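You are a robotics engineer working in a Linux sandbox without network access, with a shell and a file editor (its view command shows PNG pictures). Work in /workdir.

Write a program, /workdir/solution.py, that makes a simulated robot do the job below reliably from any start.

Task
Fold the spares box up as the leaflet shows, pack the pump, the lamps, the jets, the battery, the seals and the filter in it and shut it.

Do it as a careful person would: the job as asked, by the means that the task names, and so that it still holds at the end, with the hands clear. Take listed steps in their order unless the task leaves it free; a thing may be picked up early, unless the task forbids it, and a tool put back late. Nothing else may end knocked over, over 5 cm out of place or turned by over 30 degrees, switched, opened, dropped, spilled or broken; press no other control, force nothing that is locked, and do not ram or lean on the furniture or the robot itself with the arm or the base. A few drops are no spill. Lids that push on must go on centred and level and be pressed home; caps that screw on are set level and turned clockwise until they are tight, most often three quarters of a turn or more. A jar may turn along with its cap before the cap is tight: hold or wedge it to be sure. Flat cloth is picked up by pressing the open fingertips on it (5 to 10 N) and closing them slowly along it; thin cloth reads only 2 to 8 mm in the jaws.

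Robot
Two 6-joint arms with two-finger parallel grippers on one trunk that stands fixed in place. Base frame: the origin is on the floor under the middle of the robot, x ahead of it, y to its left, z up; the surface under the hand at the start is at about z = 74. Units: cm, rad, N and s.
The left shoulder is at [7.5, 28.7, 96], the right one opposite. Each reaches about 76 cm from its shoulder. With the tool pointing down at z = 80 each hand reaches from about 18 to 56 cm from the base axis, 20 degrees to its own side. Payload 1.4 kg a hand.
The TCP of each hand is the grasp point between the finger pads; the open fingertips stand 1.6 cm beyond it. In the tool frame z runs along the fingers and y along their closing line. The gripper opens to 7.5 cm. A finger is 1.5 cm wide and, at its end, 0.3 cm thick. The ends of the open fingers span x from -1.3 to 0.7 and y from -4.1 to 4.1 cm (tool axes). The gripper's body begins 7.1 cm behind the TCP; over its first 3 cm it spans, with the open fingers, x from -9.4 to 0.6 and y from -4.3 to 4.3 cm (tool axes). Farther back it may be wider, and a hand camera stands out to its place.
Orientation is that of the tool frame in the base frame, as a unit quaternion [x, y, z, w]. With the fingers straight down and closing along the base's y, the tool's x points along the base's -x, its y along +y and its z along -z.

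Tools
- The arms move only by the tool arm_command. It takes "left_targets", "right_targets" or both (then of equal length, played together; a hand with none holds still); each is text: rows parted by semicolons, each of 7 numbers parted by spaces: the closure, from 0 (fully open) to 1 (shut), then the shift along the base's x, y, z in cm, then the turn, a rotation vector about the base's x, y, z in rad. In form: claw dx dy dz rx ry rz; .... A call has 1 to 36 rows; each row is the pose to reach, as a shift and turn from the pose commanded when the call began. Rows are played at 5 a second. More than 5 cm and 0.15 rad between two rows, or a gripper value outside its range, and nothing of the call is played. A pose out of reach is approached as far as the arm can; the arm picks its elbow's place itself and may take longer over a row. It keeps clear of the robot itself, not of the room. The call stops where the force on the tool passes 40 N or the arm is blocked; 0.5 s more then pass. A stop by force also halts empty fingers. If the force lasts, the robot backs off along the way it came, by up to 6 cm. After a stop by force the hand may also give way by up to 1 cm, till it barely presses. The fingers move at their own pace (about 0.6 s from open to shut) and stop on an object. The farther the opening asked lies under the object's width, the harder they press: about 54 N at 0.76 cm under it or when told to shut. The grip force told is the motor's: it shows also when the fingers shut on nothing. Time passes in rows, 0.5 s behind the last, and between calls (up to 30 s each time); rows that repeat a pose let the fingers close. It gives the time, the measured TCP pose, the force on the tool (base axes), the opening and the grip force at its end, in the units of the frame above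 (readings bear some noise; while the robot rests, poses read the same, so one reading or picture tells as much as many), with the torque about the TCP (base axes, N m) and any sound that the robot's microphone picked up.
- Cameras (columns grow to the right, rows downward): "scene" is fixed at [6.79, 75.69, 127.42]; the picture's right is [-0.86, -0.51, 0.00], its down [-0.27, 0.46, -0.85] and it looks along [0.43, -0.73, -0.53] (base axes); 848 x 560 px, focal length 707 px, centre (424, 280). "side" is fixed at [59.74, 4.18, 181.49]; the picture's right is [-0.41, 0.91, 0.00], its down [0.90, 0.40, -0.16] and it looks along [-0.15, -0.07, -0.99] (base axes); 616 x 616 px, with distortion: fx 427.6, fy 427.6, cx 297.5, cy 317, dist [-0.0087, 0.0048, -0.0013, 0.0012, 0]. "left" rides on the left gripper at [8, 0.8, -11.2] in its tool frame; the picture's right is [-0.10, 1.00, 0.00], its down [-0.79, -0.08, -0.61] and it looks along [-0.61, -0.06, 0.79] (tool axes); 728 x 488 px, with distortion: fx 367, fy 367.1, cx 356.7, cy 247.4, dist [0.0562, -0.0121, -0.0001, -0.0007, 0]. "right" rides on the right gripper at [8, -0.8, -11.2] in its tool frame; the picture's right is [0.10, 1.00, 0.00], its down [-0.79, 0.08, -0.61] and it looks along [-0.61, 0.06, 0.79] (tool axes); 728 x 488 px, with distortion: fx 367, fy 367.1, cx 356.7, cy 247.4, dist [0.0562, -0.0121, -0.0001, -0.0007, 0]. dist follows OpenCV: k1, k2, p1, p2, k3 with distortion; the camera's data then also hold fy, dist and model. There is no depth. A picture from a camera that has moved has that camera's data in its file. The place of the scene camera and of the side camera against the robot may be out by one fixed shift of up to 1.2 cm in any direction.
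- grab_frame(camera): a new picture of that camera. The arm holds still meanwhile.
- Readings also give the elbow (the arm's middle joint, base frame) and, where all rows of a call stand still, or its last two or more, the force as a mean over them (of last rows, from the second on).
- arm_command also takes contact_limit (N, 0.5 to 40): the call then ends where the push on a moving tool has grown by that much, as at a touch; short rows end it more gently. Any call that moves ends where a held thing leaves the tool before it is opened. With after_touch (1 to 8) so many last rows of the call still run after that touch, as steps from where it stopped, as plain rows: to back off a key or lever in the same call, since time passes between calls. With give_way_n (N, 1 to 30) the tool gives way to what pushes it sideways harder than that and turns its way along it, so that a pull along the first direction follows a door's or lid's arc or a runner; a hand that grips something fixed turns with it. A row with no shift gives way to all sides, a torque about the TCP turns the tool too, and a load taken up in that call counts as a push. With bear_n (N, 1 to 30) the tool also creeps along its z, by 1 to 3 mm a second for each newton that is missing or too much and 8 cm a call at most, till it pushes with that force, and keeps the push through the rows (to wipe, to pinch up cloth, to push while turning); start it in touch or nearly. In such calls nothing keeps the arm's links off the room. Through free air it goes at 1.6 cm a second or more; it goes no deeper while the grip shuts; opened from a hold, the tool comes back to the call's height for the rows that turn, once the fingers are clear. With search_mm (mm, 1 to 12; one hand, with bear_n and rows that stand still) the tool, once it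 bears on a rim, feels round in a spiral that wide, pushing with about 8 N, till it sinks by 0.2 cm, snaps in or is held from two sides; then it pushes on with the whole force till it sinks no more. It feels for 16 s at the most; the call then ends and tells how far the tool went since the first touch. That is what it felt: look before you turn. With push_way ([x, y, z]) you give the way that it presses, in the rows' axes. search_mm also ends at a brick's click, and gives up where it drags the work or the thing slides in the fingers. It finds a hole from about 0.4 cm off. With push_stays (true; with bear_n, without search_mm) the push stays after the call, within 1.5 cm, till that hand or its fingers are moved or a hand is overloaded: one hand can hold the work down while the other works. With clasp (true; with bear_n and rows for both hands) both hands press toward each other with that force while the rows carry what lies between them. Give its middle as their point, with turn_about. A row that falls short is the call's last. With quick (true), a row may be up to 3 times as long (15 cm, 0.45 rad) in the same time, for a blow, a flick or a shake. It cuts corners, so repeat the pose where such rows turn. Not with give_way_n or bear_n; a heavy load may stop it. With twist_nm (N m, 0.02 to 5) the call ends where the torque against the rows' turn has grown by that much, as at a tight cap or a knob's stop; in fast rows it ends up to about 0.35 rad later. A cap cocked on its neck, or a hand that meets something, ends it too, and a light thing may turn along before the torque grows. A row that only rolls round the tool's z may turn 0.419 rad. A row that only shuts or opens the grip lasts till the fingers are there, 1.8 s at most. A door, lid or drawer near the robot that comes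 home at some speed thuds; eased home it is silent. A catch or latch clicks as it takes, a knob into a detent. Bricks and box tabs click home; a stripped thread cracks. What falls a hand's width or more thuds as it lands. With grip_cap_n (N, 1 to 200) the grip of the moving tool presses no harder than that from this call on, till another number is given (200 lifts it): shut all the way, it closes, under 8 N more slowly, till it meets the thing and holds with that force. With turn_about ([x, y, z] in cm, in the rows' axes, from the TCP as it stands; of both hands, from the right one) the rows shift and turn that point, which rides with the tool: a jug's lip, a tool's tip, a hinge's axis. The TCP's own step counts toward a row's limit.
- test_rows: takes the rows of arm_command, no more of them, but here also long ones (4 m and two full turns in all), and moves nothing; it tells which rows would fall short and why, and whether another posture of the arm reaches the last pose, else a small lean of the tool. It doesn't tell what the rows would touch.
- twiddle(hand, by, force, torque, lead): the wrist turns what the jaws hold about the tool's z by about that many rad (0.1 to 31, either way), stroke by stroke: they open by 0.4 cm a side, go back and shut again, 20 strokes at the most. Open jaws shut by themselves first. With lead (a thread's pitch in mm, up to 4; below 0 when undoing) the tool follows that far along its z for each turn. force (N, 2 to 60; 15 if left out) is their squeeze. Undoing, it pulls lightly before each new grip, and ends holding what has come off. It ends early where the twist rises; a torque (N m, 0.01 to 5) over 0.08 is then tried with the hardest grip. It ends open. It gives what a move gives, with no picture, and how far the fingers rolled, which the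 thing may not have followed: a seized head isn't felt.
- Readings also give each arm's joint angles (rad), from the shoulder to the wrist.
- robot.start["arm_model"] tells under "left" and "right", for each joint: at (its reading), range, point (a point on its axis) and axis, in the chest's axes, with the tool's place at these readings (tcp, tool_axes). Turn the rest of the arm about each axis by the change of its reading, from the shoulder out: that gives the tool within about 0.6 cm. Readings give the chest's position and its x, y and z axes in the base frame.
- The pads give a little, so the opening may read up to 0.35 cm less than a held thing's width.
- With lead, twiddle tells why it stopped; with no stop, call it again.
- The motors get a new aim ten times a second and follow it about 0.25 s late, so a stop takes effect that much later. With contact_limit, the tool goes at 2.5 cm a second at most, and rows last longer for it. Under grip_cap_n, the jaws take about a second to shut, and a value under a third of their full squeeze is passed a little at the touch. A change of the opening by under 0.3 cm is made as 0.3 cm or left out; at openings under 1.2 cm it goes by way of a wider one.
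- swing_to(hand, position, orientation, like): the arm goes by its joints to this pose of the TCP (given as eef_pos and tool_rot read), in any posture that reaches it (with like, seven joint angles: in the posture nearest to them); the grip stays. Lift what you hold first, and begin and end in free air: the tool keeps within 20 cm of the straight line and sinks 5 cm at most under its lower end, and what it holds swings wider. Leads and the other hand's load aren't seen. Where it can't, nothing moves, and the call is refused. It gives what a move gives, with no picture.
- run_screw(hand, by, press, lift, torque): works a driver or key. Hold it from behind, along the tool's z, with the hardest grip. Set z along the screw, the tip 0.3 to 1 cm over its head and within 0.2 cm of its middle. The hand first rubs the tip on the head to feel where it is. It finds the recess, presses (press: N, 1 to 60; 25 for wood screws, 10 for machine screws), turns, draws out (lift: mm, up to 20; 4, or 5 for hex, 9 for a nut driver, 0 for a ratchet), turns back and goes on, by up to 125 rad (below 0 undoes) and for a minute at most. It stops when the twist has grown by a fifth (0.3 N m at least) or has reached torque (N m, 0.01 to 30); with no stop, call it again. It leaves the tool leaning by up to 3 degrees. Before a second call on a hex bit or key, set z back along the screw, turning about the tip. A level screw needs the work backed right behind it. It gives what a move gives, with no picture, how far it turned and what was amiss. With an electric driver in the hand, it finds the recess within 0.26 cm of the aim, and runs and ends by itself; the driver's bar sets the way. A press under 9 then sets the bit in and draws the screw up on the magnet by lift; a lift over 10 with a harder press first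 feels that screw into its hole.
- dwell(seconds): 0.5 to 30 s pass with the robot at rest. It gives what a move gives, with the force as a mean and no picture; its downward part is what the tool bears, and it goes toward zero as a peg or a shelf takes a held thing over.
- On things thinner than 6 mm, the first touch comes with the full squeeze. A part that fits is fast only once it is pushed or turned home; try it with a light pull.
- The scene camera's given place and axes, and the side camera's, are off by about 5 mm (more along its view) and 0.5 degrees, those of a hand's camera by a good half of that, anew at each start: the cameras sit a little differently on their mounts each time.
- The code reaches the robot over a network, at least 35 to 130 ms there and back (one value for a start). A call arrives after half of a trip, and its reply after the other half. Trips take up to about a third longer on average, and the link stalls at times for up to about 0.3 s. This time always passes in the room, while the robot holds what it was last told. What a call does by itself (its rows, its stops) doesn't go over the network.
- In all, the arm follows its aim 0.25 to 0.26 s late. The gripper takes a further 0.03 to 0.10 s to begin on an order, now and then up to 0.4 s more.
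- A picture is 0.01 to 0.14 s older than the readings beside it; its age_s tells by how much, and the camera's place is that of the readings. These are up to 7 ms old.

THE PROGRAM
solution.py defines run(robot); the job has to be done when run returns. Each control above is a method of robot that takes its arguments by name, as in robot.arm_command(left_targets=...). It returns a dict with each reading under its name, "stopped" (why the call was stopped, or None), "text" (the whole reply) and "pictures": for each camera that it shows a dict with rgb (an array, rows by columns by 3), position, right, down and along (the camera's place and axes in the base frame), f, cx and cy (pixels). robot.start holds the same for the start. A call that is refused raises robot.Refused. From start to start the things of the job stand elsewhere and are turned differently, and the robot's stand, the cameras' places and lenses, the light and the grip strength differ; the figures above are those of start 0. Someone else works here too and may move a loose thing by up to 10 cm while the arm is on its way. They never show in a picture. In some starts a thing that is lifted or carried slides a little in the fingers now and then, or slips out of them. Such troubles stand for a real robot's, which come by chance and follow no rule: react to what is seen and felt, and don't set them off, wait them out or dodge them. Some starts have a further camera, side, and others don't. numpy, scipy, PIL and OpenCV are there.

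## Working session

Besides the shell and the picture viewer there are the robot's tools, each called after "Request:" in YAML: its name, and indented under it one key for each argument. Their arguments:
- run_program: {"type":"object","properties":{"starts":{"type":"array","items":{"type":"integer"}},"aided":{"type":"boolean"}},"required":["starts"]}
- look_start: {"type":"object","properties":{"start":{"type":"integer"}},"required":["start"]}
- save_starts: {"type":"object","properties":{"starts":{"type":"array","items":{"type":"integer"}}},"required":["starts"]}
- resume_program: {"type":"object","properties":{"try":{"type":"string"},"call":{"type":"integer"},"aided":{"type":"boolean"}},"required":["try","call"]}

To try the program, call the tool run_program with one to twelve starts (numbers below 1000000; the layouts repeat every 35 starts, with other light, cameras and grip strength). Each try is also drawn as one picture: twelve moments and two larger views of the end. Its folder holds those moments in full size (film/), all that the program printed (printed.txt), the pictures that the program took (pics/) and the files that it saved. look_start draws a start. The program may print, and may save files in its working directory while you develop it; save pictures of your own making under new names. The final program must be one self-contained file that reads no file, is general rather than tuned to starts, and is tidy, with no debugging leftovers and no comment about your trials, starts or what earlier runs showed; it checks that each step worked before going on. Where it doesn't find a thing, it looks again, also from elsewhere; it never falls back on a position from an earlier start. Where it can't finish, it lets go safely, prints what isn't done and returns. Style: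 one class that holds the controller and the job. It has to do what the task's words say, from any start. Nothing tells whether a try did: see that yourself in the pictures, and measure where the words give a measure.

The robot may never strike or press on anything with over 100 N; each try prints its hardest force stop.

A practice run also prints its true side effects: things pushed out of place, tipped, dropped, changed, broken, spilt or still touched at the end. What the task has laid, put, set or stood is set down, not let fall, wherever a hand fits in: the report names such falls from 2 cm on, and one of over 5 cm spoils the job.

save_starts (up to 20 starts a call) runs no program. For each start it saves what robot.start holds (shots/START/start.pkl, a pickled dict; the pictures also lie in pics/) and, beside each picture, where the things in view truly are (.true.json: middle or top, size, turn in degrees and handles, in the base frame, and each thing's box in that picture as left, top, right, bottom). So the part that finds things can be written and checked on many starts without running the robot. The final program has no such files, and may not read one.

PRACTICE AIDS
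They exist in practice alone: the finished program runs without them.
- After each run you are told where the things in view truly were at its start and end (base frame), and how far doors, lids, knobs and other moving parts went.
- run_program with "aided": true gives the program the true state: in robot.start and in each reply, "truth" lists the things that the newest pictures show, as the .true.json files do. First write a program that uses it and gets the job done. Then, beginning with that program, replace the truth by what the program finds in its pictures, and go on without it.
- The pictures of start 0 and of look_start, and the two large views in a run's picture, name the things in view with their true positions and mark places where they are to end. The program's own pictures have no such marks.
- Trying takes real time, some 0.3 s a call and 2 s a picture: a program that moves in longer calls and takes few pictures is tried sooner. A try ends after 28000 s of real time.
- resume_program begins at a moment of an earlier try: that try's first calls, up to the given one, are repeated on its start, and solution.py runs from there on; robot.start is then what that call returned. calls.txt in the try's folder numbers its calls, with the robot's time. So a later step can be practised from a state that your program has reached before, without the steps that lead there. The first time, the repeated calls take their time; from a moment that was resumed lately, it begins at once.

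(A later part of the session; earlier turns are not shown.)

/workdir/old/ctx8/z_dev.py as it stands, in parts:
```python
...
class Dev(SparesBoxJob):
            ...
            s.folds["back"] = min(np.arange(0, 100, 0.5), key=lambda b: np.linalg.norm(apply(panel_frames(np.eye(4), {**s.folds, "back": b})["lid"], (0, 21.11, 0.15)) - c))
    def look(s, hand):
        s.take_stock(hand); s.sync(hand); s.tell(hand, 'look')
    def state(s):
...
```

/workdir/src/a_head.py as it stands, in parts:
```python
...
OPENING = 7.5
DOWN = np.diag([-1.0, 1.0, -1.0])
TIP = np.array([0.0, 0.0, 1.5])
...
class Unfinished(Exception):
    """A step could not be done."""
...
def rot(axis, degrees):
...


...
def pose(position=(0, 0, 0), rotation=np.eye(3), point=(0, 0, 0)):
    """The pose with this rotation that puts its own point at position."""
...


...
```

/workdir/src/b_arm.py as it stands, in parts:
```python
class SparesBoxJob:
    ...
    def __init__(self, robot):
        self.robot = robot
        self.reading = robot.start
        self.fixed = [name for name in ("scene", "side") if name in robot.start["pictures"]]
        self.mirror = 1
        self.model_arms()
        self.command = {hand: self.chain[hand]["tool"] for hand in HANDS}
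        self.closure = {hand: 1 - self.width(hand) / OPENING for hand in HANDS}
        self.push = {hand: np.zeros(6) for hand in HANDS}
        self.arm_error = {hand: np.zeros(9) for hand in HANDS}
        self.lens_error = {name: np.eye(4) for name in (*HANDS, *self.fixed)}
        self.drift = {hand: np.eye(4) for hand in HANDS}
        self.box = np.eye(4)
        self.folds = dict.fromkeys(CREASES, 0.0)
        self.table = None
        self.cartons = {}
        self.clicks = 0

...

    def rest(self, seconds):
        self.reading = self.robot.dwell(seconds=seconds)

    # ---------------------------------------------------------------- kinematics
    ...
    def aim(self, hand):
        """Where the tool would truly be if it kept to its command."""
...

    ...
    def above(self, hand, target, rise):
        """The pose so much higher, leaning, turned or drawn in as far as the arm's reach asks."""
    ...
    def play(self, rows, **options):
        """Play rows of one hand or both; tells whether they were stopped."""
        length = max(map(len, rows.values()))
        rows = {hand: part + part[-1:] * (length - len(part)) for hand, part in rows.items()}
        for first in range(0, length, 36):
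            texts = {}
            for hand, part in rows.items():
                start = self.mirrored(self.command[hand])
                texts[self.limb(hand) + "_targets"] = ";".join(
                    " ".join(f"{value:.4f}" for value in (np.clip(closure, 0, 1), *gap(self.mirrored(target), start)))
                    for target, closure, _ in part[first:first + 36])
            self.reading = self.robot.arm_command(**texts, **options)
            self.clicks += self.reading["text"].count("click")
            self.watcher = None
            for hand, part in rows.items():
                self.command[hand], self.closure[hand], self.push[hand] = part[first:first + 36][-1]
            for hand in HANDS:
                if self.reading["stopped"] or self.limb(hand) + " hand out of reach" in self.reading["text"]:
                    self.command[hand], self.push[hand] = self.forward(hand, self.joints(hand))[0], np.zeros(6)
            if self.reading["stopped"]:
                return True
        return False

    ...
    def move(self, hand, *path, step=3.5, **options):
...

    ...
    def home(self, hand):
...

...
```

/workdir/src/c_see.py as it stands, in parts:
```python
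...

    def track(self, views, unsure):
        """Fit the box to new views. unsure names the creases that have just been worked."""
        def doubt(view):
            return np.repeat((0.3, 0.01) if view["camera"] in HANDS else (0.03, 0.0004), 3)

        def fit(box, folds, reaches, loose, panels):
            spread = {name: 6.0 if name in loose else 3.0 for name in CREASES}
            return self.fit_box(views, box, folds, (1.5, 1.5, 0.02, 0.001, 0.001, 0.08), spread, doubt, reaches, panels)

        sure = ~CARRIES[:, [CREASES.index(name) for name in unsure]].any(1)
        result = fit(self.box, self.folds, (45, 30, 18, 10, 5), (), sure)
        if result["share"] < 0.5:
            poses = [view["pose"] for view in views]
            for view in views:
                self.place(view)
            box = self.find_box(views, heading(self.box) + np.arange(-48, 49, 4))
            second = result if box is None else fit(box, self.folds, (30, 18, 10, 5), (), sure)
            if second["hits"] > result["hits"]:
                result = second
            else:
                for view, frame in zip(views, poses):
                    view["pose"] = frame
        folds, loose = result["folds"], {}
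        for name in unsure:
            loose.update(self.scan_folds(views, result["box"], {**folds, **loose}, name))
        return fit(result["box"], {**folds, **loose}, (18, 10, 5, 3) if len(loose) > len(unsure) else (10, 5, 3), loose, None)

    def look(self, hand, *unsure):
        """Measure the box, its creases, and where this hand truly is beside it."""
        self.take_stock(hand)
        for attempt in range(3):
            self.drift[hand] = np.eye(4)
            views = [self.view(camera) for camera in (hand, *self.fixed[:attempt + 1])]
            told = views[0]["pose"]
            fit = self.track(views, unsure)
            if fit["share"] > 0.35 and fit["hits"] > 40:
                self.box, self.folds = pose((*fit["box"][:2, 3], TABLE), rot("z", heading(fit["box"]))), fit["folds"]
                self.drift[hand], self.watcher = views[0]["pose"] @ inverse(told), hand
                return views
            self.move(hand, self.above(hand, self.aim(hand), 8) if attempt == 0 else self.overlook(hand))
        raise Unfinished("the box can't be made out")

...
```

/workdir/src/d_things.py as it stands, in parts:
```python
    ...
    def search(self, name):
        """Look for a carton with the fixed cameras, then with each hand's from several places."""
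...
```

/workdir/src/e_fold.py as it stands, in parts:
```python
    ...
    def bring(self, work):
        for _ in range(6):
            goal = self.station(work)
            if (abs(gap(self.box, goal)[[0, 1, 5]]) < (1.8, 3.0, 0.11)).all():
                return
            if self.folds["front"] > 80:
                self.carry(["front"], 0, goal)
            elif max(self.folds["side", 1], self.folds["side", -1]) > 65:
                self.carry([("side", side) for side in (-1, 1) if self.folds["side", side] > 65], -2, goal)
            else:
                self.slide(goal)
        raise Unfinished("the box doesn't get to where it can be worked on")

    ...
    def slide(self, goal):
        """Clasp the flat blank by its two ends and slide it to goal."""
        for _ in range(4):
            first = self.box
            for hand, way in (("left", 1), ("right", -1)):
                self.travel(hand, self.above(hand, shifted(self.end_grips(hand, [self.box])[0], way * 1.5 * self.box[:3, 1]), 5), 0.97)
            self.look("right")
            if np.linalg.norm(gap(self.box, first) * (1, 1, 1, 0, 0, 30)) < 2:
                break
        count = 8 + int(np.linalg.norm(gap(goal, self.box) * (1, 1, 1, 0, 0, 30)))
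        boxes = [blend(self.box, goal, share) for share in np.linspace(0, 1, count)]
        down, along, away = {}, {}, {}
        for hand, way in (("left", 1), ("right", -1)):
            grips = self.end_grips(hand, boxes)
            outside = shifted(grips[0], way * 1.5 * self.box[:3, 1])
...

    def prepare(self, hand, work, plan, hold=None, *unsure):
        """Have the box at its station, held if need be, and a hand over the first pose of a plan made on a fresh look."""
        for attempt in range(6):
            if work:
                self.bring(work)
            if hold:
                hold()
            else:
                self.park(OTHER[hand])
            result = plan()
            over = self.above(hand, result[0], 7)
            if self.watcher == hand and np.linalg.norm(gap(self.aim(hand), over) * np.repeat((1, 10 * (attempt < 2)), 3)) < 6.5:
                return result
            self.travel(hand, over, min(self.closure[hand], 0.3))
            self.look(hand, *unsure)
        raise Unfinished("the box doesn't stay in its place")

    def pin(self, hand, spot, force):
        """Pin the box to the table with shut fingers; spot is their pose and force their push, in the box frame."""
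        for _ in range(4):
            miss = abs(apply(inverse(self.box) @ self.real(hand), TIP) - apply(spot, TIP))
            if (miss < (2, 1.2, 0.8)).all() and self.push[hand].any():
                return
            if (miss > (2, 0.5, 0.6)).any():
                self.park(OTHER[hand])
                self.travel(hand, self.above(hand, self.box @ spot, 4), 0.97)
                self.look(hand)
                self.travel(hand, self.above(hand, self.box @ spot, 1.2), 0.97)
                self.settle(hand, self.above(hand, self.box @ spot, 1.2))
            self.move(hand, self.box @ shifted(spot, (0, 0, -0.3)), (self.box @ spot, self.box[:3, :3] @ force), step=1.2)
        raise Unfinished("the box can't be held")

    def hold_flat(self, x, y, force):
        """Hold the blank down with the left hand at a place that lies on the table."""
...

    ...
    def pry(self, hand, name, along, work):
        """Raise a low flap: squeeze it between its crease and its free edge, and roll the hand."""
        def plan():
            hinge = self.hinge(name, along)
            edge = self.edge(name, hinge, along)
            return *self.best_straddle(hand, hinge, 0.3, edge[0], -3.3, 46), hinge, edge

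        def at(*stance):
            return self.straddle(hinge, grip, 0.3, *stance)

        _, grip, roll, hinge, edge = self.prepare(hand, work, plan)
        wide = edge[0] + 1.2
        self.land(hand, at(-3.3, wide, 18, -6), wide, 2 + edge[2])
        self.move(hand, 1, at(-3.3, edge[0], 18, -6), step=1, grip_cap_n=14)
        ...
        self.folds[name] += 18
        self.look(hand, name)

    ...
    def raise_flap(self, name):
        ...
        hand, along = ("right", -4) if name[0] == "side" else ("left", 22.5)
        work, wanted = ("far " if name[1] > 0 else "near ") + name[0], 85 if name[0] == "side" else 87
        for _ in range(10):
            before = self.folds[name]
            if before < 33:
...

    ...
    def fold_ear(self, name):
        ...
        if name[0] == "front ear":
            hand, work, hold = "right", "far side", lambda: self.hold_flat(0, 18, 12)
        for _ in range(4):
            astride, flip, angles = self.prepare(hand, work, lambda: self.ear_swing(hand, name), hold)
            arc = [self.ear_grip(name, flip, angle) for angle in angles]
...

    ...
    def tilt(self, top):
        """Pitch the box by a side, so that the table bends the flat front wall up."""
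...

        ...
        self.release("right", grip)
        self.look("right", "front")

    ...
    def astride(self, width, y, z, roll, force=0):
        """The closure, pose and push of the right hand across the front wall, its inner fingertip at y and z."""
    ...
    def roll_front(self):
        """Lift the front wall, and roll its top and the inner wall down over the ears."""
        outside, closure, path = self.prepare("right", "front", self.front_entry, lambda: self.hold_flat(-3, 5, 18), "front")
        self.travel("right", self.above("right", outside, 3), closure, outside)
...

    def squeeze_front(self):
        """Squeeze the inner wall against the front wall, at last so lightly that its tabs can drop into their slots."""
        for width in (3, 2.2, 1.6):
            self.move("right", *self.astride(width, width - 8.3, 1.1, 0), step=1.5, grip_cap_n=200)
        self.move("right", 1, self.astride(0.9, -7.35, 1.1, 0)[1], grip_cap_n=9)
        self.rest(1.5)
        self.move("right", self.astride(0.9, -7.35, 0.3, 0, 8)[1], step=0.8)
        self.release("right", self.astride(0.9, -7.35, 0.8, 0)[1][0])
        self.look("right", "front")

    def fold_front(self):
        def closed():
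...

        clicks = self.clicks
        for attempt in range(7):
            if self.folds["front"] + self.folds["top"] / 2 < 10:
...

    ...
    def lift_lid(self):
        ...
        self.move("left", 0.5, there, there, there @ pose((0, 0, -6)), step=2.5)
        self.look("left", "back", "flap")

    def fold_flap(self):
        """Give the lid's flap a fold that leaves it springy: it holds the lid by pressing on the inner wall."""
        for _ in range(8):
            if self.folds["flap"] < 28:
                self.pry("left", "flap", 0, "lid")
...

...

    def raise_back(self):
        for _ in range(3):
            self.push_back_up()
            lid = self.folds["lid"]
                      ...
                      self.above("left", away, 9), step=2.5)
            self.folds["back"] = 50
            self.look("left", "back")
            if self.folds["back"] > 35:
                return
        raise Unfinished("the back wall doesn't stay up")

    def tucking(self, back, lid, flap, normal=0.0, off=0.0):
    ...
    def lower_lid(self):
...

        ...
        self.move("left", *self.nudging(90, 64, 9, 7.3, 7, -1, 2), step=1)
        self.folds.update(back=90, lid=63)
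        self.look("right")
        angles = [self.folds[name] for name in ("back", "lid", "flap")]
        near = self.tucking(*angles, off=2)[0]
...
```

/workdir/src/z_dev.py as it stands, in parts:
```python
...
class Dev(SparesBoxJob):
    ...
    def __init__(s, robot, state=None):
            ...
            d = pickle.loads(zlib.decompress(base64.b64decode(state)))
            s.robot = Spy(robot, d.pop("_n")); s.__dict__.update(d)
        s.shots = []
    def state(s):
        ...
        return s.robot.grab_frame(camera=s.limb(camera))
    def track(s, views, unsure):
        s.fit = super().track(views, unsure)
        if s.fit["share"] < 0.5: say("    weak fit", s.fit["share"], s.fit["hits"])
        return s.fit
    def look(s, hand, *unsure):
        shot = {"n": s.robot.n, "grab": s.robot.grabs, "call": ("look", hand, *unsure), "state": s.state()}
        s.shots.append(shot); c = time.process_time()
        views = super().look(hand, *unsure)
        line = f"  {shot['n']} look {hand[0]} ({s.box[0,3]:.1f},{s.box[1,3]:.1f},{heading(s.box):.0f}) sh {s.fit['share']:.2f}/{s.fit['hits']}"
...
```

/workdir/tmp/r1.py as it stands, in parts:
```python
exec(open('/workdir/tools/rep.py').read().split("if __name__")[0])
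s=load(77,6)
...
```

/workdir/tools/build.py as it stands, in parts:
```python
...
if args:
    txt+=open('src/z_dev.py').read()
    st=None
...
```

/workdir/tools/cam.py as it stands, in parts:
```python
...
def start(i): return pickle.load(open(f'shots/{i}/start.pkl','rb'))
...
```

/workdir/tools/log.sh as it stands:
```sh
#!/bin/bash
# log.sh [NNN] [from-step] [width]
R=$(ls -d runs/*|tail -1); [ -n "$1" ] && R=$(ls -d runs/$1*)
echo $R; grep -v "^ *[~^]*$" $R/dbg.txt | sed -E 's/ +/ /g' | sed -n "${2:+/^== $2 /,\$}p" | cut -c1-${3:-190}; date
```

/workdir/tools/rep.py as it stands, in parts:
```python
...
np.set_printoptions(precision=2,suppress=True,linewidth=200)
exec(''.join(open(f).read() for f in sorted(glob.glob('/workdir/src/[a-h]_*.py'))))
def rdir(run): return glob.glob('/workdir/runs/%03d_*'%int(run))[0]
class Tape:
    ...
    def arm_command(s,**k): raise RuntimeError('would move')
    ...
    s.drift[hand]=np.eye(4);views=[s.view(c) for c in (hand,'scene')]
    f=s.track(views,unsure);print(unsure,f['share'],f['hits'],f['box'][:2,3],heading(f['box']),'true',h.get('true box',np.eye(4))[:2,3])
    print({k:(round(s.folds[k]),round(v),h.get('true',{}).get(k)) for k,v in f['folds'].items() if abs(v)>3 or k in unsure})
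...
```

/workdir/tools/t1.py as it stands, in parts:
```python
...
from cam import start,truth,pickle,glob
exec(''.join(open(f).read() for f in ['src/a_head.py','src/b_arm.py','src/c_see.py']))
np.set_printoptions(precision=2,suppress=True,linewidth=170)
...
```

```bash
cd /workdir; python3 - <<'E'
import re
def sub(f,a,b,n=1):
    t=open(f).read(); assert t.count(a)>=1,(f,a); 
    if n==1: assert t.count(a)==1,(f,a,t.count(a))
    open(f,'w').write(t.replace(a,b))
c='src/c_see.py';e='src/e_fold.py';z='src/z_dev.py'
sub(c,'''    def track(self, views, unsure):
        """Fit the box to new views. unsure names the creases that have just been worked."""''','''    def track(self, views):
        """Fit the box to new views; the creases that are being worked may stand at any angle."""''')
sub(c,'for name in unsure]].any(1)','for name in self.working]].any(1)')
sub(c,'        for name in unsure:\n','        for name in self.working:\n')
sub(c,'len(loose) > len(unsure)','len(loose) > len(self.working)')
sub(c,'def look(self, hand, *unsure):','def look(self, hand):')
sub(c,'self.track(views, unsure)','self.track(views)')
sub('src/b_arm.py','        self.table = None\n','        self.working = ()\n        self.watcher = None\n        self.table = None\n')
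sub(e,'hold=None, *unsure):','hold=None):')
sub(e,'self.look(hand, *unsure)','self.look(hand)')
sub(e,'self.look(hand, name)','self.look(hand)',9)
sub(e,'self.look("right", "front")','self.look("right")',9)
sub(e,'lambda: self.hold_flat(-3, 5, 18), "front")','lambda: self.hold_flat(-3, 5, 18))')
sub(e,'''85 if name[0] == "side" else 87
''','''85 if name[0] == "side" else 87
        self.working = (name,)
''')
sub(e,'''lambda: self.hold_flat(0, 18, 12)
''','''lambda: self.hold_flat(0, 18, 12)
        self.working = (name,)
''')
sub(e,'''        clicks = self.clicks
''','''        clicks, self.working = self.clicks, ("front",)
''')
sub(e,'''            if self.folds["front"] > 80:
                self.carry''','''            if self.folds["front"] > 80 and "front" not in self.working:
                self.carry''')
sub(e,'''        self.look("left", "back", "flap")''','''        self.working = ("back", "flap")
        self.look("left")''')
sub(e,'''pressing on the inner wall."""
''','''pressing on the inner wall."""
        self.working = ("flap",)
''')
sub(e,'''    def raise_back(self):
''','''    def raise_back(self):
        self.working = ("back",)
''')
sub(e,'''            self.folds["back"] = 50
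            self.look("left", "back")
            if self.folds["back"] > 35:
''','''            self.folds["back"] = 50
            self.look("left")
            if self.folds["back"] > 35:
                self.working = ()
''')
sub(e,'''        self.folds.update(back=90, lid=63)
''','''        self.folds.update(back=90, lid=63)
        self.working = ()
''')
sub(e,'''            self.look("left", "back")
            if self.folds["back"] > 78 and self.folds["back"] + self.folds["lid"] > 170:
                return
            self.look("left", "flap")
''','''            self.working = ("back",)
            self.look("left")
            if self.folds["back"] > 78 and self.folds["back"] + self.folds["lid"] > 170:
                return
            self.working = ("back", "flap")
            self.look("left")
''')
t=open(e).read()
a=t.index('    def squeeze_front(self):');b=t.index('    def fold_front(self):')
t=t[:a]+'''    def squeeze_front(self):
        """Squeeze the inner wall against the front wall, so that its tabs come over their slots."""
        self.rest(2)
        for width in (3, 2.2, 1.6, 1.0, 0.3):
            self.move("right", *self.astride(width, max(width, 0.85) - 8.3, 1.0, 0), step=1.5, grip_cap_n=200)
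        self.rest(2)
        there = self.astride(0.85, -7.45, 1.0, 0)[1][0]
        self.move("right", 0, there, there, there, self.above("right", there, 10))
        self.look("right")

'''+t[b:]
open(e,'w').write(t)
sub(z,'def track(s, views, unsure):','def track(s, views):')
sub(z,'super().track(views, unsure)','super().track(views)')
sub(z,'def look(s, hand, *unsure):','def look(s, hand):\n        unsure = s.working')
sub(z,'super().look(hand, *unsure)','super().look(hand)')
sub(z,'s.__dict__.update(d)\n','s.working = (); s.__dict__.update(d)\n')
sub('tools/rep.py','f=s.track(views,unsure)','s.working=tuple(unsure);f=s.track(views)')
E
grep -n "unsure\|look(\"[a-z]*\", " src/[a-h]*; python3 tools/build.py - 087:6 last=8 'verbose=("squeeze_front","fold_front","pin","fold_ear")'
```

```text
src/e_fold.py:82:        self.travel("right", self.overlook("right", 12), 0)
resume runs/087_start10 call 348
2027 lines
```

Request:
resume_program:
  try: "runs/087_start10"
  call: 348
  aided: true

```text
start 10: the program ran to its end; ended at 909 s after 308 calls; force stops 0; side effects: none; picture: runs/089_start10/film.png
truly, at the start (base frame, cm): spares box middle [34.9, 1.3, 74.1], turned -9.0 degrees; pump middle [64.8, 42.1, 75.0], turned -92.0 degrees; spares box inside top [34.9, 1.5, 74.3], turned -9.0 degrees; lamps middle [21.8, 36.0, 74.8], turned 100.0 degrees; jets middle [48.6, 41.2, 74.9], turned -56.0 degrees; battery middle [47.7, -23.5, 75.0], turned -49.0 degrees; seals middle [22.6, -26.4, 74.8], turned 124.0 degrees; filter middle [32.2, -39.1, 75.0], turned -131.0 degrees; spares box left back ear middle [23.9, 13.9, 74.1], turned to 0.0 degrees (shut 90.0, open 0.0); spares box back wall middle [36.5, 12.0, 74.1], turned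 to -0.0 degrees (shut 90.0, open 0.0); spares box left lid wing middle [26.5, 24.3, 74.1], turned to 0.0 degrees (shut 90.0, open 0.0); spares box lid middle [38.1, 22.2, 74.1], turned to 0.0 degrees (shut 90.0, open 0.0); spares box left side middle [22.2, 3.3, 74.1], turned to 0.0 degrees (shut 90.0, open 0.0); spares box lid flap middle [39.6, 32.0, 74.1], turned to 0.0 degrees (shut 90.0, open 0.0); spares box right back ear middle [49.2, 10.0, 74.1], turned to 0.0 degrees (shut 90.0, open 0.0); spares box right lid wing middle [49.7, 20.8, 74.1], turned to 0.0 degrees (shut 90.0, open 0.0)
truly, at the end (base frame, cm): spares box middle [37.9, 0.7, 74.2], turned -8.0 degrees; pump middle [64.8, 42.1, 75.0], turned -92.0 degrees; spares box inside top [37.9, 0.9, 74.3], turned -8.0 degrees; lamps middle [27.4, 43.7, 74.8], turned 124.0 degrees; jets middle [48.6, 41.2, 74.9], turned -56.0 degrees; battery middle [42.8, -31.2, 75.0], turned -2.0 degrees; seals middle [22.6, -26.4, 74.8], turned 124.0 degrees; filter middle [32.2, -39.1, 75.0], turned -131.0 degrees; spares box wall top middle [36.8, -7.1, 79.5], turned to 89.9 degrees (shut 90.0, open 0.0); spares box inner wall middle [36.9, -6.7, 76.8], turned to 89.4 degrees (shut 90.0, open 0.0); spares box front wall middle [36.8, -7.4, 76.8], turned to 89.5 degrees (shut 90.0, open 0.0); spares box left front ear middle [29.7, -6.1, 76.8], turned to 89.6 degrees (shut 90.0, open 0.0); spares box left side middle [27.8, 2.1, 76.8], turned to 89.5 degrees (shut 90.0, open 0.0); spares box right side middle [48.0, -0.6, 76.8], turned to 89.7 degrees (shut 90.0, open 0.0); spares box back wall middle [39.3, 11.4, 74.2], turned to -0.1 degrees (shut 90.0, open 0.0); spares box left back ear middle [28.8, 12.8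, 76.8], turned to -9.1 degrees (shut 90.0, open 0.0)
truly, parts that move: spares box left back ear turns from 90 (shut) to 0 (open) degrees: 0 at the start, -9.4 to 0 on the way, -9.1 at the end; spares box back wall turns from 90 (shut) to 0 (open) degrees: -0 at the start, -0.3 to 0.8 on the way, -0.1 at the end; spares box left lid wing turns from 90 (shut) to 0 (open) degrees: 0 at the start, 0 to 1.2 on the way, 0.9 at the end; spares box lid turns from 90 (shut) to 0 (open) degrees: 0 at the start, -0.1 to 0.1 on the way, -0 at the end; spares box left side turns from 90 (shut) to 0 (open) degrees: 0 at the start, 0 to 90.1 on the way, 89.5 at the end; spares box lid flap turns from 90 (shut) to 0 (open) degrees: 0 at the start, 0 to 0 on the way, 0 at the end; spares box right back ear turns from 90 (shut) to 0 (open) degrees: 0 at the start, -11.7 to 0 on the way, -11.4 at the end; spares box right lid wing turns from 90 (shut) to 0 (open) degrees: 0 at the start, 0 to 1.4 on the way, 1.4 at the end
tion.py", line 1503, in fold_front
    raise Unfinished("the inner wall's tabs don't catch")
<run_path>.Unfinished: the inner wall's tabs don't catch
```

```bash
cd /workdir; tools/log.sh
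```

```text
runs/089_start10
== 6 the front wall with its top and the inner wall call 348 t 0
 348 t=0 tilt
 350 look r (37.9,0.5,-7) sh 0.87/310 dr 0.1,-0.2,-0.0 err -0.1,-0.3,-0.5 front=-1(1) top=2(-0) inner=2(-0) B-=-0(-9) 
 358 look r (37.9,0.4,-8) sh 0.81/307 dr 0.1,-0.2,-0.1 err -0.2,-0.3,-0.0 front=16(17) top=1(0) inner=1(-0) B-=-1(-9) 
 360 t=556 roll_front
 362 look l (37.9,0.4,-8) sh 0.85/280 dr 0.0,0.1,-0.1 err -0.2,-0.3,0.1 front=15(17) top=2 inner=2 B-=-1(-9) 
 368 pin:1234 l -3.1,4.9,0.4 lag -0.2,0.3,-0.1 F 1,-1,16 w 0.21 | F-=88 S-=87 B-=-9 front=17 S+=87 B+=-12
 369 look r (37.9,0.4,-8) sh 0.84/289 dr -0.1,-0.0,0.2 err -0.2,-0.3,0.1 front=16(17) top=0(0) inner=1(-0) B-=-1(-9) 
 ! stopped 381 squeeze_front<fold_front<exp stopped in row 1 (right hand): the held thing left the tool; the commanded pose is now the measured one
 382 squeeze_front:1474 r 0.1,-6.4,0.7 lag 0.0,0.0,0.0 F 1,-0,-1 w 3.17 | F-=90 S-=90 B-=-9 front=89 top=96 inner=58 F+=90
 384 squeeze_front:1474 r -0.1,-6.6,1.0 lag 0.1,-0.6,0.0 F 1,1,0 w 2.39 | back=1 F-=90 S-=90 B-=-9 front=89 top=89 inner=74 F+=90
 ! stopped 385 squeeze_front<fold_front<exp stopped in row 1 (right hand): the held thing left the tool; the commanded pose is now the measured one
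 386 squeeze_front:1474 r 0.1,-7.0,1.0 lag 0.0,0.0,0.0 F 0,1,0 w 1.61 | back=1 F-=90 S-=90 B-=-9 front=89 top=74 inner=98 F+=90
 ! stopped 387 squeeze_front<fold_front<exp stopped in row 1 (right hand): the held thing left the tool; the commanded pose is now the measured one
 388 squeeze_front:1474 r -0.1,-7.6,0.8 lag 0.0,0.0,0.0 F 1,1,0 w 0.91 | F-=90 S-=90 B-=-9 front=90 top=74 inner=106 F+=90
 390 squeeze_front:1474 r -0.1,-7.5,1.0 lag 0.1,-0.1,0.0 F -0,0,0 w 0.86 | F-=90 S-=90 B-=-9 front=90 top=80 inner=101 F+=90
 393 squeeze_front:1477 r -0.1,-8.0,10.7 lag 0.1,0.1,0.3 F -3,-1,-0 w 7.46 | F-=90 S-=90 B-=-9 front=90 top=80 inner=99 F+=90
 393 look r (37.7,0.4,-8) sh 0.93/228 dr 0.2,-0.1,0.0 err -0.2,-0.3,0.2 front=91(90) top=85(80) inner=86(99) B-=-4(-9) 
 397 look r (37.7,0.6,-8) sh 0.88/365 dr 0.0,-0.1,-0.1 err -0.2,-0.1,0.3 front=89(90) top=59(80) inner=58(99) F-=85(90) 
 ! 402 heard: click, click
 403 pin:1234 r 0.0,-7.6,5.5 lag -0.3,-0.2,0.1 F 0,1,19 w 0.29 | F-=90 S-=90 B-=-9 front=90 top=89 inner=90 S+=90
 406 fold_front:1498 r -0.4,-8.0,12.4 lag 0.1,0.2,0.2 F -2,-3,-1 w 0.29 | F-=90 S-=90 B-=-9 front=90 top=90 inner=90 S+=90
 406 look r (37.7,0.5,-8) sh 0.89/381 dr 0.1,-0.1,-0.0 err -0.2,-0.2,0.3 front=89(90) top=63(90) inner=63(90) F-=85(90) 
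 408 t=616 roll_front
 410 look l (37.8,0.4,-8) sh 0.79/280 dr -0.0,0.1,0.0 err -0.1,-0.3,0.4 front=78(90) top=91(90) inner=89(90) F-=85(90) 
 416 pin:1234 l -2.8,4.9,0.6 lag -0.5,0.3,-0.3 F -2,1,19 w 0.39 | F-=90 S-=90 B-=-9 front=90 top=90 inner=90 S+=90
 417 look r (37.8,0.6,-8) sh 0.90/257 dr 0.1,-0.3,0.1 err -0.1,-0.1,0.5 front=88(90) top=91(90) inner=89(90) F-=84(90) 
 430 squeeze_front:1474 r -0.0,-7.0,0.7 lag 0.0,0.2,0.3 F -0,0,0 w 2.99 | F-=90 S-=90 B-=-9 front=90 top=89 inner=90 S+=90
 432 squeeze_front:1474 r 0.0,-7.4,0.7 lag -0.0,0.2,0.3 F -0,0,-0 w 2.18 | F-=90 S-=90 B-=-9 front=90 top=89 inner=90 S+=90
 434 squeeze_front:1474 r 0.1,-7.8,0.6 lag -0.1,0.3,0.4 F 1,-1,-1 w 1.59 | F-=90 S-=90 B-=-9 front=90 top=89 inner=90 S+=90
 436 squeeze_front:1474 r 0.0,-7.9,0.7 lag -0.0,0.1,0.3 F 1,2,-1 w 1.01 | F-=90 S-=90 B-=-9 front=90 top=90 inner=90 S+=90
 438 squeeze_front:1474 r 0.0,-7.9,0.7 lag -0.0,0.3,0.3 F 0,-1,0 w 0.86 | F-=90 S-=90 B-=-9 front=90 top=90 inner=91 S+=90
 441 squeeze_front:1477 r -0.3,-8.1,10.6 lag 0.3,0.3,0.4 F -1,0,-0 w 7.49 | F-=90 S-=90 B-=-9 front=90 top=89 inner=91 S+=90
 441 look r (37.7,0.4,-8) sh 0.92/222 dr 0.2,-0.1,0.0 err -0.2,-0.3,0.3 front=91(90) top=85(89) inner=86(91) F-=84(90) 
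 445 look r (37.7,0.4,-8) sh 0.86/327 dr 0.0,-0.3,-0.1 err -0.2,-0.3,0.3 front=89(90) top=75(89) inner=74(91) F-=85(90) 
 453 pin:1234 r -0.1,-7.4,5.5 lag -0.1,-0.4,0.1 F -0,-1,19 w 0.36 | F-=90 S-=90 B-=-9 front=90 top=90 inner=90 S+=90
 456 fold_front:1498 r -0.3,-7.7,12.4 lag 0.1,-0.1,0.2 F -1,0,-0 w 0.36 | F-=90 S-=90 B-=-9 front=90 top=90 inner=90 S+=90
 456 look r (37.8,0.5,-8) sh 0.90/382 dr 0.1,-0.1,-0.1 err -0.1,-0.2,0.3 front=89(90) top=62(90) inner=63(90) F-=85(90) 
 458 t=674 roll_front
 460 look l (37.8,0.4,-8) sh 0.81/275 dr -0.1,0.1,-0.0 err -0.1,-0.3,0.4 front=82(90) top=87(90) inner=87(90) F-=85(90) 
 467 pin:1234 l -2.9,5.0,0.5 lag -0.4,0.2,-0.3 F 0,-1,16 w 0.36 | F-=90 S-=90 B-=-9 front=90 top=90 inner=90 S+=90
 468 look r (37.8,0.6,-8) sh 0.91/256 dr 0.1,-0.4,0.1 err -0.1,-0.1,0.5 front=89(90) top=74(90) inner=73(90) F-=84(90) 
 481 squeeze_front:1474 r -0.0,-7.0,0.8 lag 0.0,0.2,0.2 F 2,2,0 w 2.99 | F-=90 S-=90 B-=-9 front=90 top=90 inner=90 S+=90
 483 squeeze_front:1474 r -0.0,-7.6,0.6 lag 0.0,0.4,0.4 F 1,1,1 w 2.18 | F-=90 S-=90 B-=-9 front=90 top=89 inner=90 S+=90
 485 squeeze_front:1474 r -0.0,-7.8,0.7 lag 0.0,0.3,0.3 F 1,0,-0 w 1.59 | F-=90 S-=90 B-=-9 front=90 top=89 inner=90 S+=90
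 487 squeeze_front:1474 r 0.0,-8.0,0.7 lag -0.0,0.2,0.3 F 0,1,-1 w 1.01 | F-=90 S-=90 B-=-9 front=90 top=90 inner=90 S+=90
 489 squeeze_front:1474 r -0.1,-7.9,0.7 lag 0.1,0.3,0.3 F -1,-1,0 w 0.86 | F-=90 S-=90 B-=-9 front=90 top=90 inner=91 S+=90
 492 squeeze_front:1477 r -0.2,-8.1,10.8 lag 0.2,0.2,0.2 F -0,-1,-1 w 7.49 | F-=90 S-=90 B-=-9 front=90 top=89 inner=91 S+=90
 492 look r (37.7,0.4,-8) sh 0.95/226 dr 0.2,-0.1,-0.0 err -0.2,-0.3,0.3 front=91(90) top=85(89) inner=86(91) F-=84(90) 
 496 look r (37.7,0.5,-8) sh 0.90/370 dr 0.0,-0.2,-0.1 err -0.2,-0.2,0.3 front=89(90) top=62(89) inner=61(91) F-=84(90) 
 502 pin:1234 r -0.1,-7.5,5.5 lag -0.2,-0.3,0.1 F -1,-1,19 w 0.13 | F-=90 S-=90 B-=-9 front=90 top=90 inner=90 S+=90
 505 fold_front:1498 r 0.0,-7.7,12.5 lag -0.3,-0.2,0.1 F -1,-1,-0 w 0.13 | F-=90 S-=90 B-=-9 front=90 top=90 inner=89 S+=90
 505 look r (37.8,0.5,-8) sh 0.89/381 dr 0.1,-0.1,-0.1 err -0.1,-0.2,0.3 front=89(90) top=62(90) inner=62(89) F-=84(90) 
 507 t=732 roll_front
 509 look l (37.8,0.4,-8) sh 0.80/276 dr -0.1,0.0,0.1 err -0.1,-0.3,0.4 front=73(90) top=89(90) inner=92(89) F-=85(90) 
 515 pin:1234 l -3.1,4.8,0.6 lag -0.2,0.4,-0.3 F 1,1,19 w 0.36 | F-=90 S-=90 B-=-9 front=90 top=90 inner=89 S+=90
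 516 look r (37.8,0.6,-8) sh 0.91/257 dr 0.1,-0.4,0.0 err -0.1,-0.1,0.5 front=88(90) top=91(90) inner=89(89) F-=84(90) 
 529 squeeze_front:1474 r -0.1,-6.9,0.8 lag 0.1,0.1,0.2 F 1,1,-1 w 2.99 | F-=90 S-=90 B-=-9 front=90 top=90 inner=90 S+=90
 531 squeeze_front:1474 r 0.1,-7.4,0.7 lag -0.1,0.2,0.3 F 1,1,-1 w 2.21 | F-=90 S-=90 B-=-9 front=90 top=90 inner=90 S+=90
 533 squeeze_front:1474 r 0.0,-7.8,0.7 lag -0.0,0.3,0.3 F 0,-0,0 w 1.61 | F-=90 S-=90 B-=-9 front=90 top=89 inner=90 S+=90
 535 squeeze_front:1474 r 0.1,-8.0,0.7 lag -0.1,0.2,0.3 F -0,1,-1 w 1.01 | F-=90 S-=90 B-=-9 front=90 top=90 inner=90 S+=90
 537 squeeze_front:1474 r -0.0,-7.9,0.7 lag 0.0,0.3,0.3 F -1,-1,-1 w 0.86 | F-=90 S-=90 B-=-9 front=90 top=90 inner=91 S+=90
 540 squeeze_front:1477 r -0.1,-8.1,10.8 lag 0.1,0.2,0.2 F 1,0,-1 w 7.46 | F-=90 S-=90 B-=-9 front=90 top=89 inner=90 S+=90
 540 look r (37.7,0.4,-8) sh 0.95/228 dr 0.2,-0.2,-0.0 err -0.2,-0.3,0.3 front=90(90) top=85(89) inner=85(90) F-=84(90) 
 544 look r (37.8,0.5,-8) sh 0.89/365 dr 0.0,-0.2,-0.1 err -0.1,-0.2,0.4 front=89(90) top=63(89) inner=62(90) F-=84(90) 
 550 pin:1234 r -0.1,-7.5,5.5 lag -0.1,-0.3,0.1 F 1,0,20 w 0.23 | F-=90 S-=90 B-=-9 front=90 top=90 inner=90 S+=90
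 553 fold_front:1498 r -0.2,-7.9,12.3 lag -0.0,0.1,0.3 F 0,-0,-1 w 0.23 | F-=90 S-=90 B-=-9 front=90 top=90 inner=89 S+=90
 553 look r (37.8,0.5,-8) sh 0.90/379 dr 0.0,-0.1,-0.1 err -0.1,-0.2,0.3 front=89(90) top=62(90) inner=62(89) F-=84(90) 
 555 t=790 roll_front
 557 look l (37.8,0.4,-8) sh 0.82/274 dr 0.0,0.1,0.0 err -0.1,-0.3,0.4 front=82(90) top=87(90) inner=88(89) F-=84(90) 
 564 pin:1234 l -3.0,4.8,0.6 lag -0.3,0.4,-0.3 F -1,1,17 w 0.34 | F-=90 S-=90 B-=-9 front=90 top=90 inner=89 S+=90
 565 look r (37.8,0.6,-8) sh 0.93/256 dr 0.1,-0.4,0.1 err -0.1,-0.1,0.5 front=88(90) top=90(90) inner=89(89) F-=84(90) 
 578 squeeze_front:1474 r 0.0,-6.9,0.9 lag -0.0,0.1,0.1 F 1,0,-0 w 2.99 | F-=90 S-=90 B-=-9 front=90 top=90 inner=90 S+=90
 580 squeeze_front:1474 r 0.0,-7.6,0.7 lag -0.0,0.4,0.3 F 0,0,-0 w 2.18 | F-=90 S-=90 B-=-9 front=90 top=90 inner=90 S+=90
 582 squeeze_front:1474 r 0.0,-7.8,0.7 lag -0.0,0.3,0.3 F 0,0,-1 w 1.59 | F-=90 S-=90 B-=-9 front=90 top=89 inner=90 S+=90
 584 squeeze_front:1474 r -0.1,-8.0,0.7 lag 0.1,0.2,0.3 F 1,1,-0 w 0.99 | F-=90 S-=90 B-=-9 front=90 top=90 inner=90 S+=90
 586 squeeze_front:1474 r -0.1,-7.9,0.7 lag 0.1,0.3,0.3 F -1,-2,-0 w 0.86 | F-=90 S-=90 B-=-9 front=90 top=90 inner=91 S+=90
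 589 squeeze_front:1477 r -0.1,-7.9,10.6 lag 0.1,0.1,0.4 F 1,1,0 w 7.49 | F-=90 S-=90 B-=-9 front=90 top=89 inner=90 S+=90
 589 look r (37.8,0.4,-8) sh 0.95/227 dr 0.2,-0.2,-0.0 err -0.1,-0.3,0.3 front=90(90) top=85(89) inner=86(90) F-=84(90) 
 593 look r (37.8,0.5,-8) sh 0.89/365 dr 0.0,-0.2,-0.1 err -0.1,-0.2,0.4 front=89(90) top=62(89) inner=61(90) F-=84(90) 
 601 pin:1234 r -0.0,-7.5,5.5 lag -0.2,-0.4,0.1 F 0,-0,19 w 0.13 | F-=90 S-=90 B-=-9 front=90 top=90 inner=90 S+=90
 604 fold_front:1498 r -0.2,-7.9,12.4 lag -0.0,0.1,0.2 F 1,-1,-1 w 0.13 | F-=90 S-=90 B-=-9 front=90 top=90 inner=89 S+=90
 604 look r (37.8,0.5,-8) sh 0.90/381 dr 0.0,-0.1,-0.0 err -0.1,-0.2,0.4 front=89(90) top=63(90) inner=62(89) F-=84(90) 
 606 t=849 roll_front
 608 look l (37.8,0.4,-8) sh 0.81/277 dr -0.0,0.1,0.0 err -0.1,-0.3,0.4 front=73(90) top=90(90) inner=94(89) F-=85(90) 
 615 pin:1234 l -2.8,4.8,0.5 lag -0.4,0.4,-0.2 F 1,-1,18 w 0.36 | F-=90 S-=90 B-=-9 front=90 top=90 inner=89 S+=90
 616 look r (37.8,0.6,-8) sh 0.92/255 dr 0.1,-0.4,0.1 err -0.1,-0.1,0.5 front=88(90) top=91(90) inner=89(89) F-=85(90) 
 629 squeeze_front:1474 r -0.1,-7.0,0.6 lag 0.1,0.2,0.4 F 1,0,0 w 2.99 | F-=90 S-=90 B-=-9 front=90 top=90 inner=90 S+=90
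 631 squeeze_front:1474 r -0.1,-7.5,0.7 lag 0.1,0.3,0.3 F 1,0,-0 w 2.18 | F-=90 S-=90 B-=-9 front=90 top=90 inner=90 S+=90
 633 squeeze_front:1474 r -0.1,-7.7,0.7 lag 0.1,0.2,0.3 F 0,-0,-0 w 1.59 | F-=90 S-=90 B-=-9 front=90 top=89 inner=90 S+=90
 635 squeeze_front:1474 r -0.1,-8.0,0.8 lag 0.1,0.2,0.2 F 1,1,0 w 1.01 | F-=90 S-=90 B-=-9 front=90 top=90 inner=90 S+=90
 637 squeeze_front:1474 r -0.2,-7.9,0.8 lag 0.2,0.3,0.2 F -1,-0,-0 w 0.86 | F-=90 S-=90 B-=-9 front=90 top=90 inner=91 S+=90
 640 squeeze_front:1477 r 0.1,-8.2,10.4 lag -0.1,0.3,0.6 F -0,1,-0 w 7.46 | F-=90 S-=90 B-=-9 front=90 top=89 inner=90 S+=90
 640 look r (37.8,0.4,-8) sh 0.95/225 dr 0.1,-0.1,-0.0 err -0.1,-0.3,0.3 front=91(90) top=85(89) inner=86(90) F-=85(90) 
 644 look r (37.8,0.5,-8) sh 0.89/331 dr 0.0,-0.2,-0.1 err -0.1,-0.2,0.4 front=89(90) top=74(89) inner=74(90) F-=84(90) 
 651 pin:1234 r 0.1,-7.5,5.5 lag -0.4,-0.4,0.1 F -2,-0,19 w 0.13 | F-=90 S-=90 front=90 top=90 inner=89 S+=90 B+=-12
 654 fold_front:1498 r -0.3,-8.1,12.6 lag 0.1,0.2,0.0 F -1,-1,0 w 0.13 | F-=90 S-=90 B-=-9 front=90 top=90 inner=89 S+=90
 654 look r (37.8,0.4,-8) sh 0.89/379 dr 0.1,-0.1,-0.1 err -0.1,-0.3,0.4 front=89(90) top=63(90) inner=62(89) F-=84(90) 
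Traceback (most recent call last):
 File "solution.py", line 2022, in run
 s.exp()
 File "solution.py", line 2008, in exp
 step()
 File "solution.py", line 1503, in fold_front
 raise Unfinished("the inner wall's tabs don't catch")
<run_path>.Unfinished: the inner wall's tabs don't catch
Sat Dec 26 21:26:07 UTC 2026
```

```bash
cd /workdir; cat > tools/ed.py <<'E'
import re
H,B,C,D,E,F,G,Z=['/workdir/src/'+n+'.py' for n in 'a_head b_arm c_see d_things e_fold f_pack g_job z_dev'.split()]
def sub(f,a,b,n=1):
    t=open(f).read(); assert t.count(a)>=1,(f,a)
    if n==1: assert t.count(a)==1,(f,a,t.count(a))
    open(f,'w').write(t.replace(a,b))
def method(f,name,new):
    """replace a whole method (new may hold several, or be empty)"""
    t=open(f).read(); a=t.index('    def %s('%name)
    m=re.search(r'\n(    def |    # ----|\S)',t[a+5:]); b=a+5+m.start()+1 if m else len(t)
    new=new.strip('\n'); open(f,'w').write(t[:a]+(new+('\n\n' if m else '\n') if new else '')+t[b:])
E
python3 - <<'E'
import sys; sys.path.insert(0,'/workdir/tools')
from ed import *
method(E,'fold_front','''
    def press_front(self):
        """Press on the wall top, so that the tabs click home."""
        self.working = ()
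        self.folds.update(front=90, top=88, inner=92)
        self.pin("right", pose((0, -7.6, 5.65), rot("z", 90) @ DOWN, TIP), (0, 0, -20))
        self.rest(1)
        self.move("right", self.aim("right"), self.above("right", self.aim("right"), 5))

    def fold_front(self):
        def closed():
            return self.folds["front"] > 82 and self.folds["top"] + self.folds["inner"] > 160

        clicks, self.working = self.clicks, ("front",)
        for attempt in range(8):
            if self.folds["front"] + self.folds["top"] / 2 < 10:
                self.tilt(36 + 4 * min(attempt, 2))
                continue
            if closed():
                self.move("right", *self.astride(3.9, -5.8, 7.5, 0), *self.astride(3.9, -5.8, 1.1, 0))
            else:
                self.roll_front()
            self.squeeze_front()
            if closed():
                self.press_front()
                if self.clicks >= clicks + 2:
                    return
                self.working = ("front",)
                self.move("right", *self.astride(OPENING, -4.2, 11, 0))
                self.look("right")
                if closed() and attempt > 3:
                    return
        raise Unfinished("the inner wall's tabs don't catch")
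''')
sub(B,'''        self.reading = self.robot.dwell(seconds=seconds)
''','''        self.take(self.robot.dwell(seconds=seconds))
''')
sub(B,'''    def rest(self, seconds):''','''    def take(self, reading):
        self.reading = reading
        self.clicks += reading["text"].count("click")

    def rest(self, seconds):''')
sub(B,'''            self.reading = self.robot.arm_command(**texts, **options)
            self.clicks += self.reading["text"].count("click")
''','''            self.take(self.robot.arm_command(**texts, **options))
''')
E
python3 tools/build.py - 087:6 last=13
```

```text
resume runs/087_start10 call 348
2037 lines
```

Request:
resume_program:
  try: "runs/087_start10"
  call: 348
  aided: true

```text
start 10: the program ran to its end; ended at 782 s after 182 calls; force stops 0; side effects: spares box is still touched; picture: runs/090_start10/film.png
truly, at the start (base frame, cm): spares box middle [34.9, 1.3, 74.1], turned -9.0 degrees; pump middle [64.8, 42.1, 75.0], turned -92.0 degrees; spares box inside top [34.9, 1.5, 74.3], turned -9.0 degrees; lamps middle [21.8, 36.0, 74.8], turned 100.0 degrees; jets middle [48.6, 41.2, 74.9], turned -56.0 degrees; battery middle [47.7, -23.5, 75.0], turned -49.0 degrees; seals middle [22.6, -26.4, 74.8], turned 124.0 degrees; filter middle [32.2, -39.1, 75.0], turned -131.0 degrees; spares box left back ear middle [23.9, 13.9, 74.1], turned to 0.0 degrees (shut 90.0, open 0.0); spares box back wall middle [36.5, 12.0, 74.1], turned to -0.0 degrees (shut 90.0, open 0.0); spares box left lid wing middle [26.5, 24.3, 74.1], turned to 0.0 degrees (shut 90.0, open 0.0); spares box lid middle [38.1, 22.2, 74.1], turned to 0.0 degrees (shut 90.0, open 0.0); spares box left side middle [22.2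, 3.3, 74.1], turned to 0.0 degrees (shut 90.0, open 0.0); spares box lid flap middle [39.6, 32.0, 74.1], turned to 0.0 degrees (shut 90.0, open 0.0); spares box right back ear middle [49.2, 10.0, 74.1], turned to 0.0 degrees (shut 90.0, open 0.0); spares box right lid wing middle [49.7, 20.8, 74.1], turned to 0.0 degrees (shut 90.0, open 0.0)
truly, at the end (base frame, cm): spares box middle [39.3, 3.1, 74.1], turned -10.0 degrees; pump middle [64.8, 42.1, 75.0], turned -92.0 degrees; spares box inside top [39.3, 3.2, 74.3], turned -10.0 degrees; lamps middle [27.4, 43.7, 74.8], turned 124.0 degrees; jets middle [48.6, 41.2, 74.9], turned -56.0 degrees; battery middle [42.8, -31.2, 75.0], turned -2.0 degrees; seals middle [22.6, -26.4, 74.8], turned 124.0 degrees; filter middle [32.2, -39.1, 75.0], turned -131.0 degrees; spares box inner wall middle [37.7, -6.2, 80.4], turned to 68.1 degrees (shut 90.0, open 0.0); spares box back wall middle [41.1, 13.7, 74.1], turned to 0.1 degrees (shut 90.0, open 0.0); spares box wall top middle [37.4, -8.3, 78.7], turned to 27.1 degrees (shut 90.0, open 0.0); spares box left side middle [29.2, 4.8, 76.8], turned to 87.0 degrees (shut 90.0, open 0.0); spares box left back ear middle [30.5, 15.4, 76.8], turned to -9.1 degrees (shut 90.0, open 0.0); spares box front wall middle [37.7, -6.6, 76.3], turned to 51.9 degrees (shut 90.0, open 0.0); spares box left front ear middle [30.7, -3.5, 76.9], turned to 88.3 degrees (shut 90.0, open 0.0); spares box right front ear middle [45.2, -5.9, 76.9], turned to 89.6 degrees (shut 90.0, open 0.0)
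truly, parts that move: spares box left back ear turns from 90 (shut) to 0 (open) degrees: 0 at the start, -9.4 to 0 on the way, -9.1 at the end; spares box back wall turns from 90 (shut) to 0 (open) degrees: -0 at the start, -0.6 to 0.8 on the way, 0.1 at the end; spares box left lid wing turns from 90 (shut) to 0 (open) degrees: 0 at the start, 0 to 1.2 on the way, 1.1 at the end; spares box lid turns from 90 (shut) to 0 (open) degrees: 0 at the start, -0.1 to 0.1 on the way, -0.1 at the end; spares box left side turns from 90 (shut) to 0 (open) degrees: 0 at the start, 0 to 91 on the way, 87 at the end; spares box lid flap turns from 90 (shut) to 0 (open) degrees: 0 at the start, 0 to 0 on the way, 0 at the end; spares box right back ear turns from 90 (shut) to 0 (open) degrees: 0 at the start, -11.7 to 0 on the way, -11.5 at the end; spares box right lid wing turns from 90 (shut) to 0 (open) degrees: 0 at the start, 0 to 1.4 on the way, 1.4 at the end
tion.py", line 1514, in fold_front
    raise Unfinished("the inner wall's tabs don't catch")
<run_path>.Unfinished: the inner wall's tabs don't catch
```

```bash
cd /workdir; tools/log.sh "" 7 | head -70
```

```text
runs/090_start10
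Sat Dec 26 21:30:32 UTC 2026
```

```bash
cd /workdir; tools/log.sh "" | head -30 | cut -c1-150
```

```text
runs/090_start10
== 6 the front wall with its top and the inner wall call 348 t 0
 348 t=0 tilt
 350 look r (37.9,0.4,-8) sh 0.87/308 dr 0.1,-0.2,-0.1 err -0.1,-0.4,-0.5 front=-1(1) top=2(-0) inner=2(-0) B-=-0(-9) 
 358 look r (37.9,0.3,-8) sh 0.82/310 dr 0.0,-0.1,-0.1 err -0.2,-0.4,0.1 front=16(17) top=1(1) inner=1(0) B-=-1(-9) 
 360 t=556 roll_front
 362 look l (37.9,0.4,-8) sh 0.86/288 dr -0.0,0.1,-0.1 err -0.2,-0.3,0.2 front=16(17) top=2 inner=2 B-=-1(-9) 
 368 look r (37.9,0.3,-8) sh 0.86/295 dr -0.0,-0.0,0.1 err -0.2,-0.4,0.3 front=16(17) top=1(1) inner=1(0) B-=-0(-9) 
 ! stopped 381 squeeze_front<fold_front<exp stopped in row 1 (right hand): the held thing left the tool; the commanded pose is now the measured one
 386 look r (37.7,0.0,-7) sh 0.87/237 dr 0.3,-0.1,-0.2 err -0.2,-0.3,-0.4 front=53(52) top=54(54) inner=61(62) F+=92(88) B-=0(-9) 
 388 t=598 roll_front
 390 look r (37.7,0.1,-7) sh 0.82/257 dr 0.0,-0.1,-0.0 err -0.2,-0.2,-0.4 front=52(51) top=56(54) inner=58(62) F+=92(88) B-=1(-9) 
 ! stopped 399 roll_front<fold_front<exp stopped in row 2 (right hand): the held thing left the tool; the commanded pose is now the measured one
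 ! stopped 403 squeeze_front<fold_front<exp stopped in row 1 (right hand): the held thing left the tool; the commanded pose is now the measured one
 408 look r (37.6,-0.4,-8) sh 0.86/236 dr 0.2,0.1,-0.1 err -0.2,-0.3,-0.7 front=55(52) top=50(36) inner=51(68) S-=81(87) B-=0(-9) 
 410 t=630 roll_front
 412 look r (37.6,-0.3,-8) sh 0.81/259 dr -0.1,-0.3,0.1 err -0.2,-0.2,-0.5 front=51(52) top=45(36) inner=55(68) S-=80(87) B-=0(-9) 
 ! stopped 418 roll_front<fold_front<exp stopped in row 2 (right hand): the held thing left the tool; the commanded pose is now the measured one
 430 look r (38.4,1.2,-9) sh 0.85/234 dr 0.2,-0.1,-0.1 err -0.1,-0.3,0.2 front=50(49) top=52(35) inner=53(68) F+=93(88) S-=78(87) B-=-1(-9) 
 432 t=660 roll_front
 434 look l (38.3,1.3,-9) sh 0.80/248 dr -0.2,-0.0,0.0 err -0.2,-0.2,0.1 front=51(49) top=48 inner=50(68) S-=79(87) F-=92(87) B-=-1(-9) 
 440 look r (38.3,1.3,-9) sh 0.82/248 dr 0.1,-0.3,0.1 err -0.2,-0.2,0.1 front=49(49) top=47(35) inner=52(68) F+=94(88) S-=78(87) F-=92(87) B-=-2(-9) 
 458 look r (38.4,1.3,-9) sh 0.86/221 dr 0.3,-0.2,-0.0 err -0.1,-0.2,0.2 front=47(52) top=71(34) inner=71(68) F+=94(90) S-=78(87) B-=-2(-9) 
 460 t=694 roll_front
 461 look r (38.4,1.3,-9) sh 0.83/251 dr 0.0,-0.2,0.1 err -0.1,-0.2,0.1 front=52(52) top=46(34) inner=54(68) F+=94(90) S-=78(87) B-=-1(-9) 
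 479 look r (38.4,1.4,-9) sh 0.79/224 dr -0.0,-0.3,0.2 err -0.1,-0.1,0.3 front=42(52) top=68(28) inner=80(68) F+=94(90) S-=77(87) B-=-1(-9) 
 481 t=720 roll_front
 482 look r (38.4,1.3,-9) sh 0.85/259 dr -0.1,-0.3,0.1 err -0.1,-0.2,0.2 front=51(52) top=40(28) inner=51(68) F+=94(90) S-=77(87) B-=-1(-9) 
 ! stopped 488 roll_front<fold_front<exp stopped in row 2 (right hand): the held thing left the tool; the commanded pose is now the measured one
 500 look r (39.2,2.7,-10) sh 0.87/230 dr 0.2,-0.1,-0.1 err -0.1,-0.4,0.4 front=49(50) top=52(34) inner=53(68) F+=94(89) S-=78(87) F-=92(87) B-=-1(-9)
```

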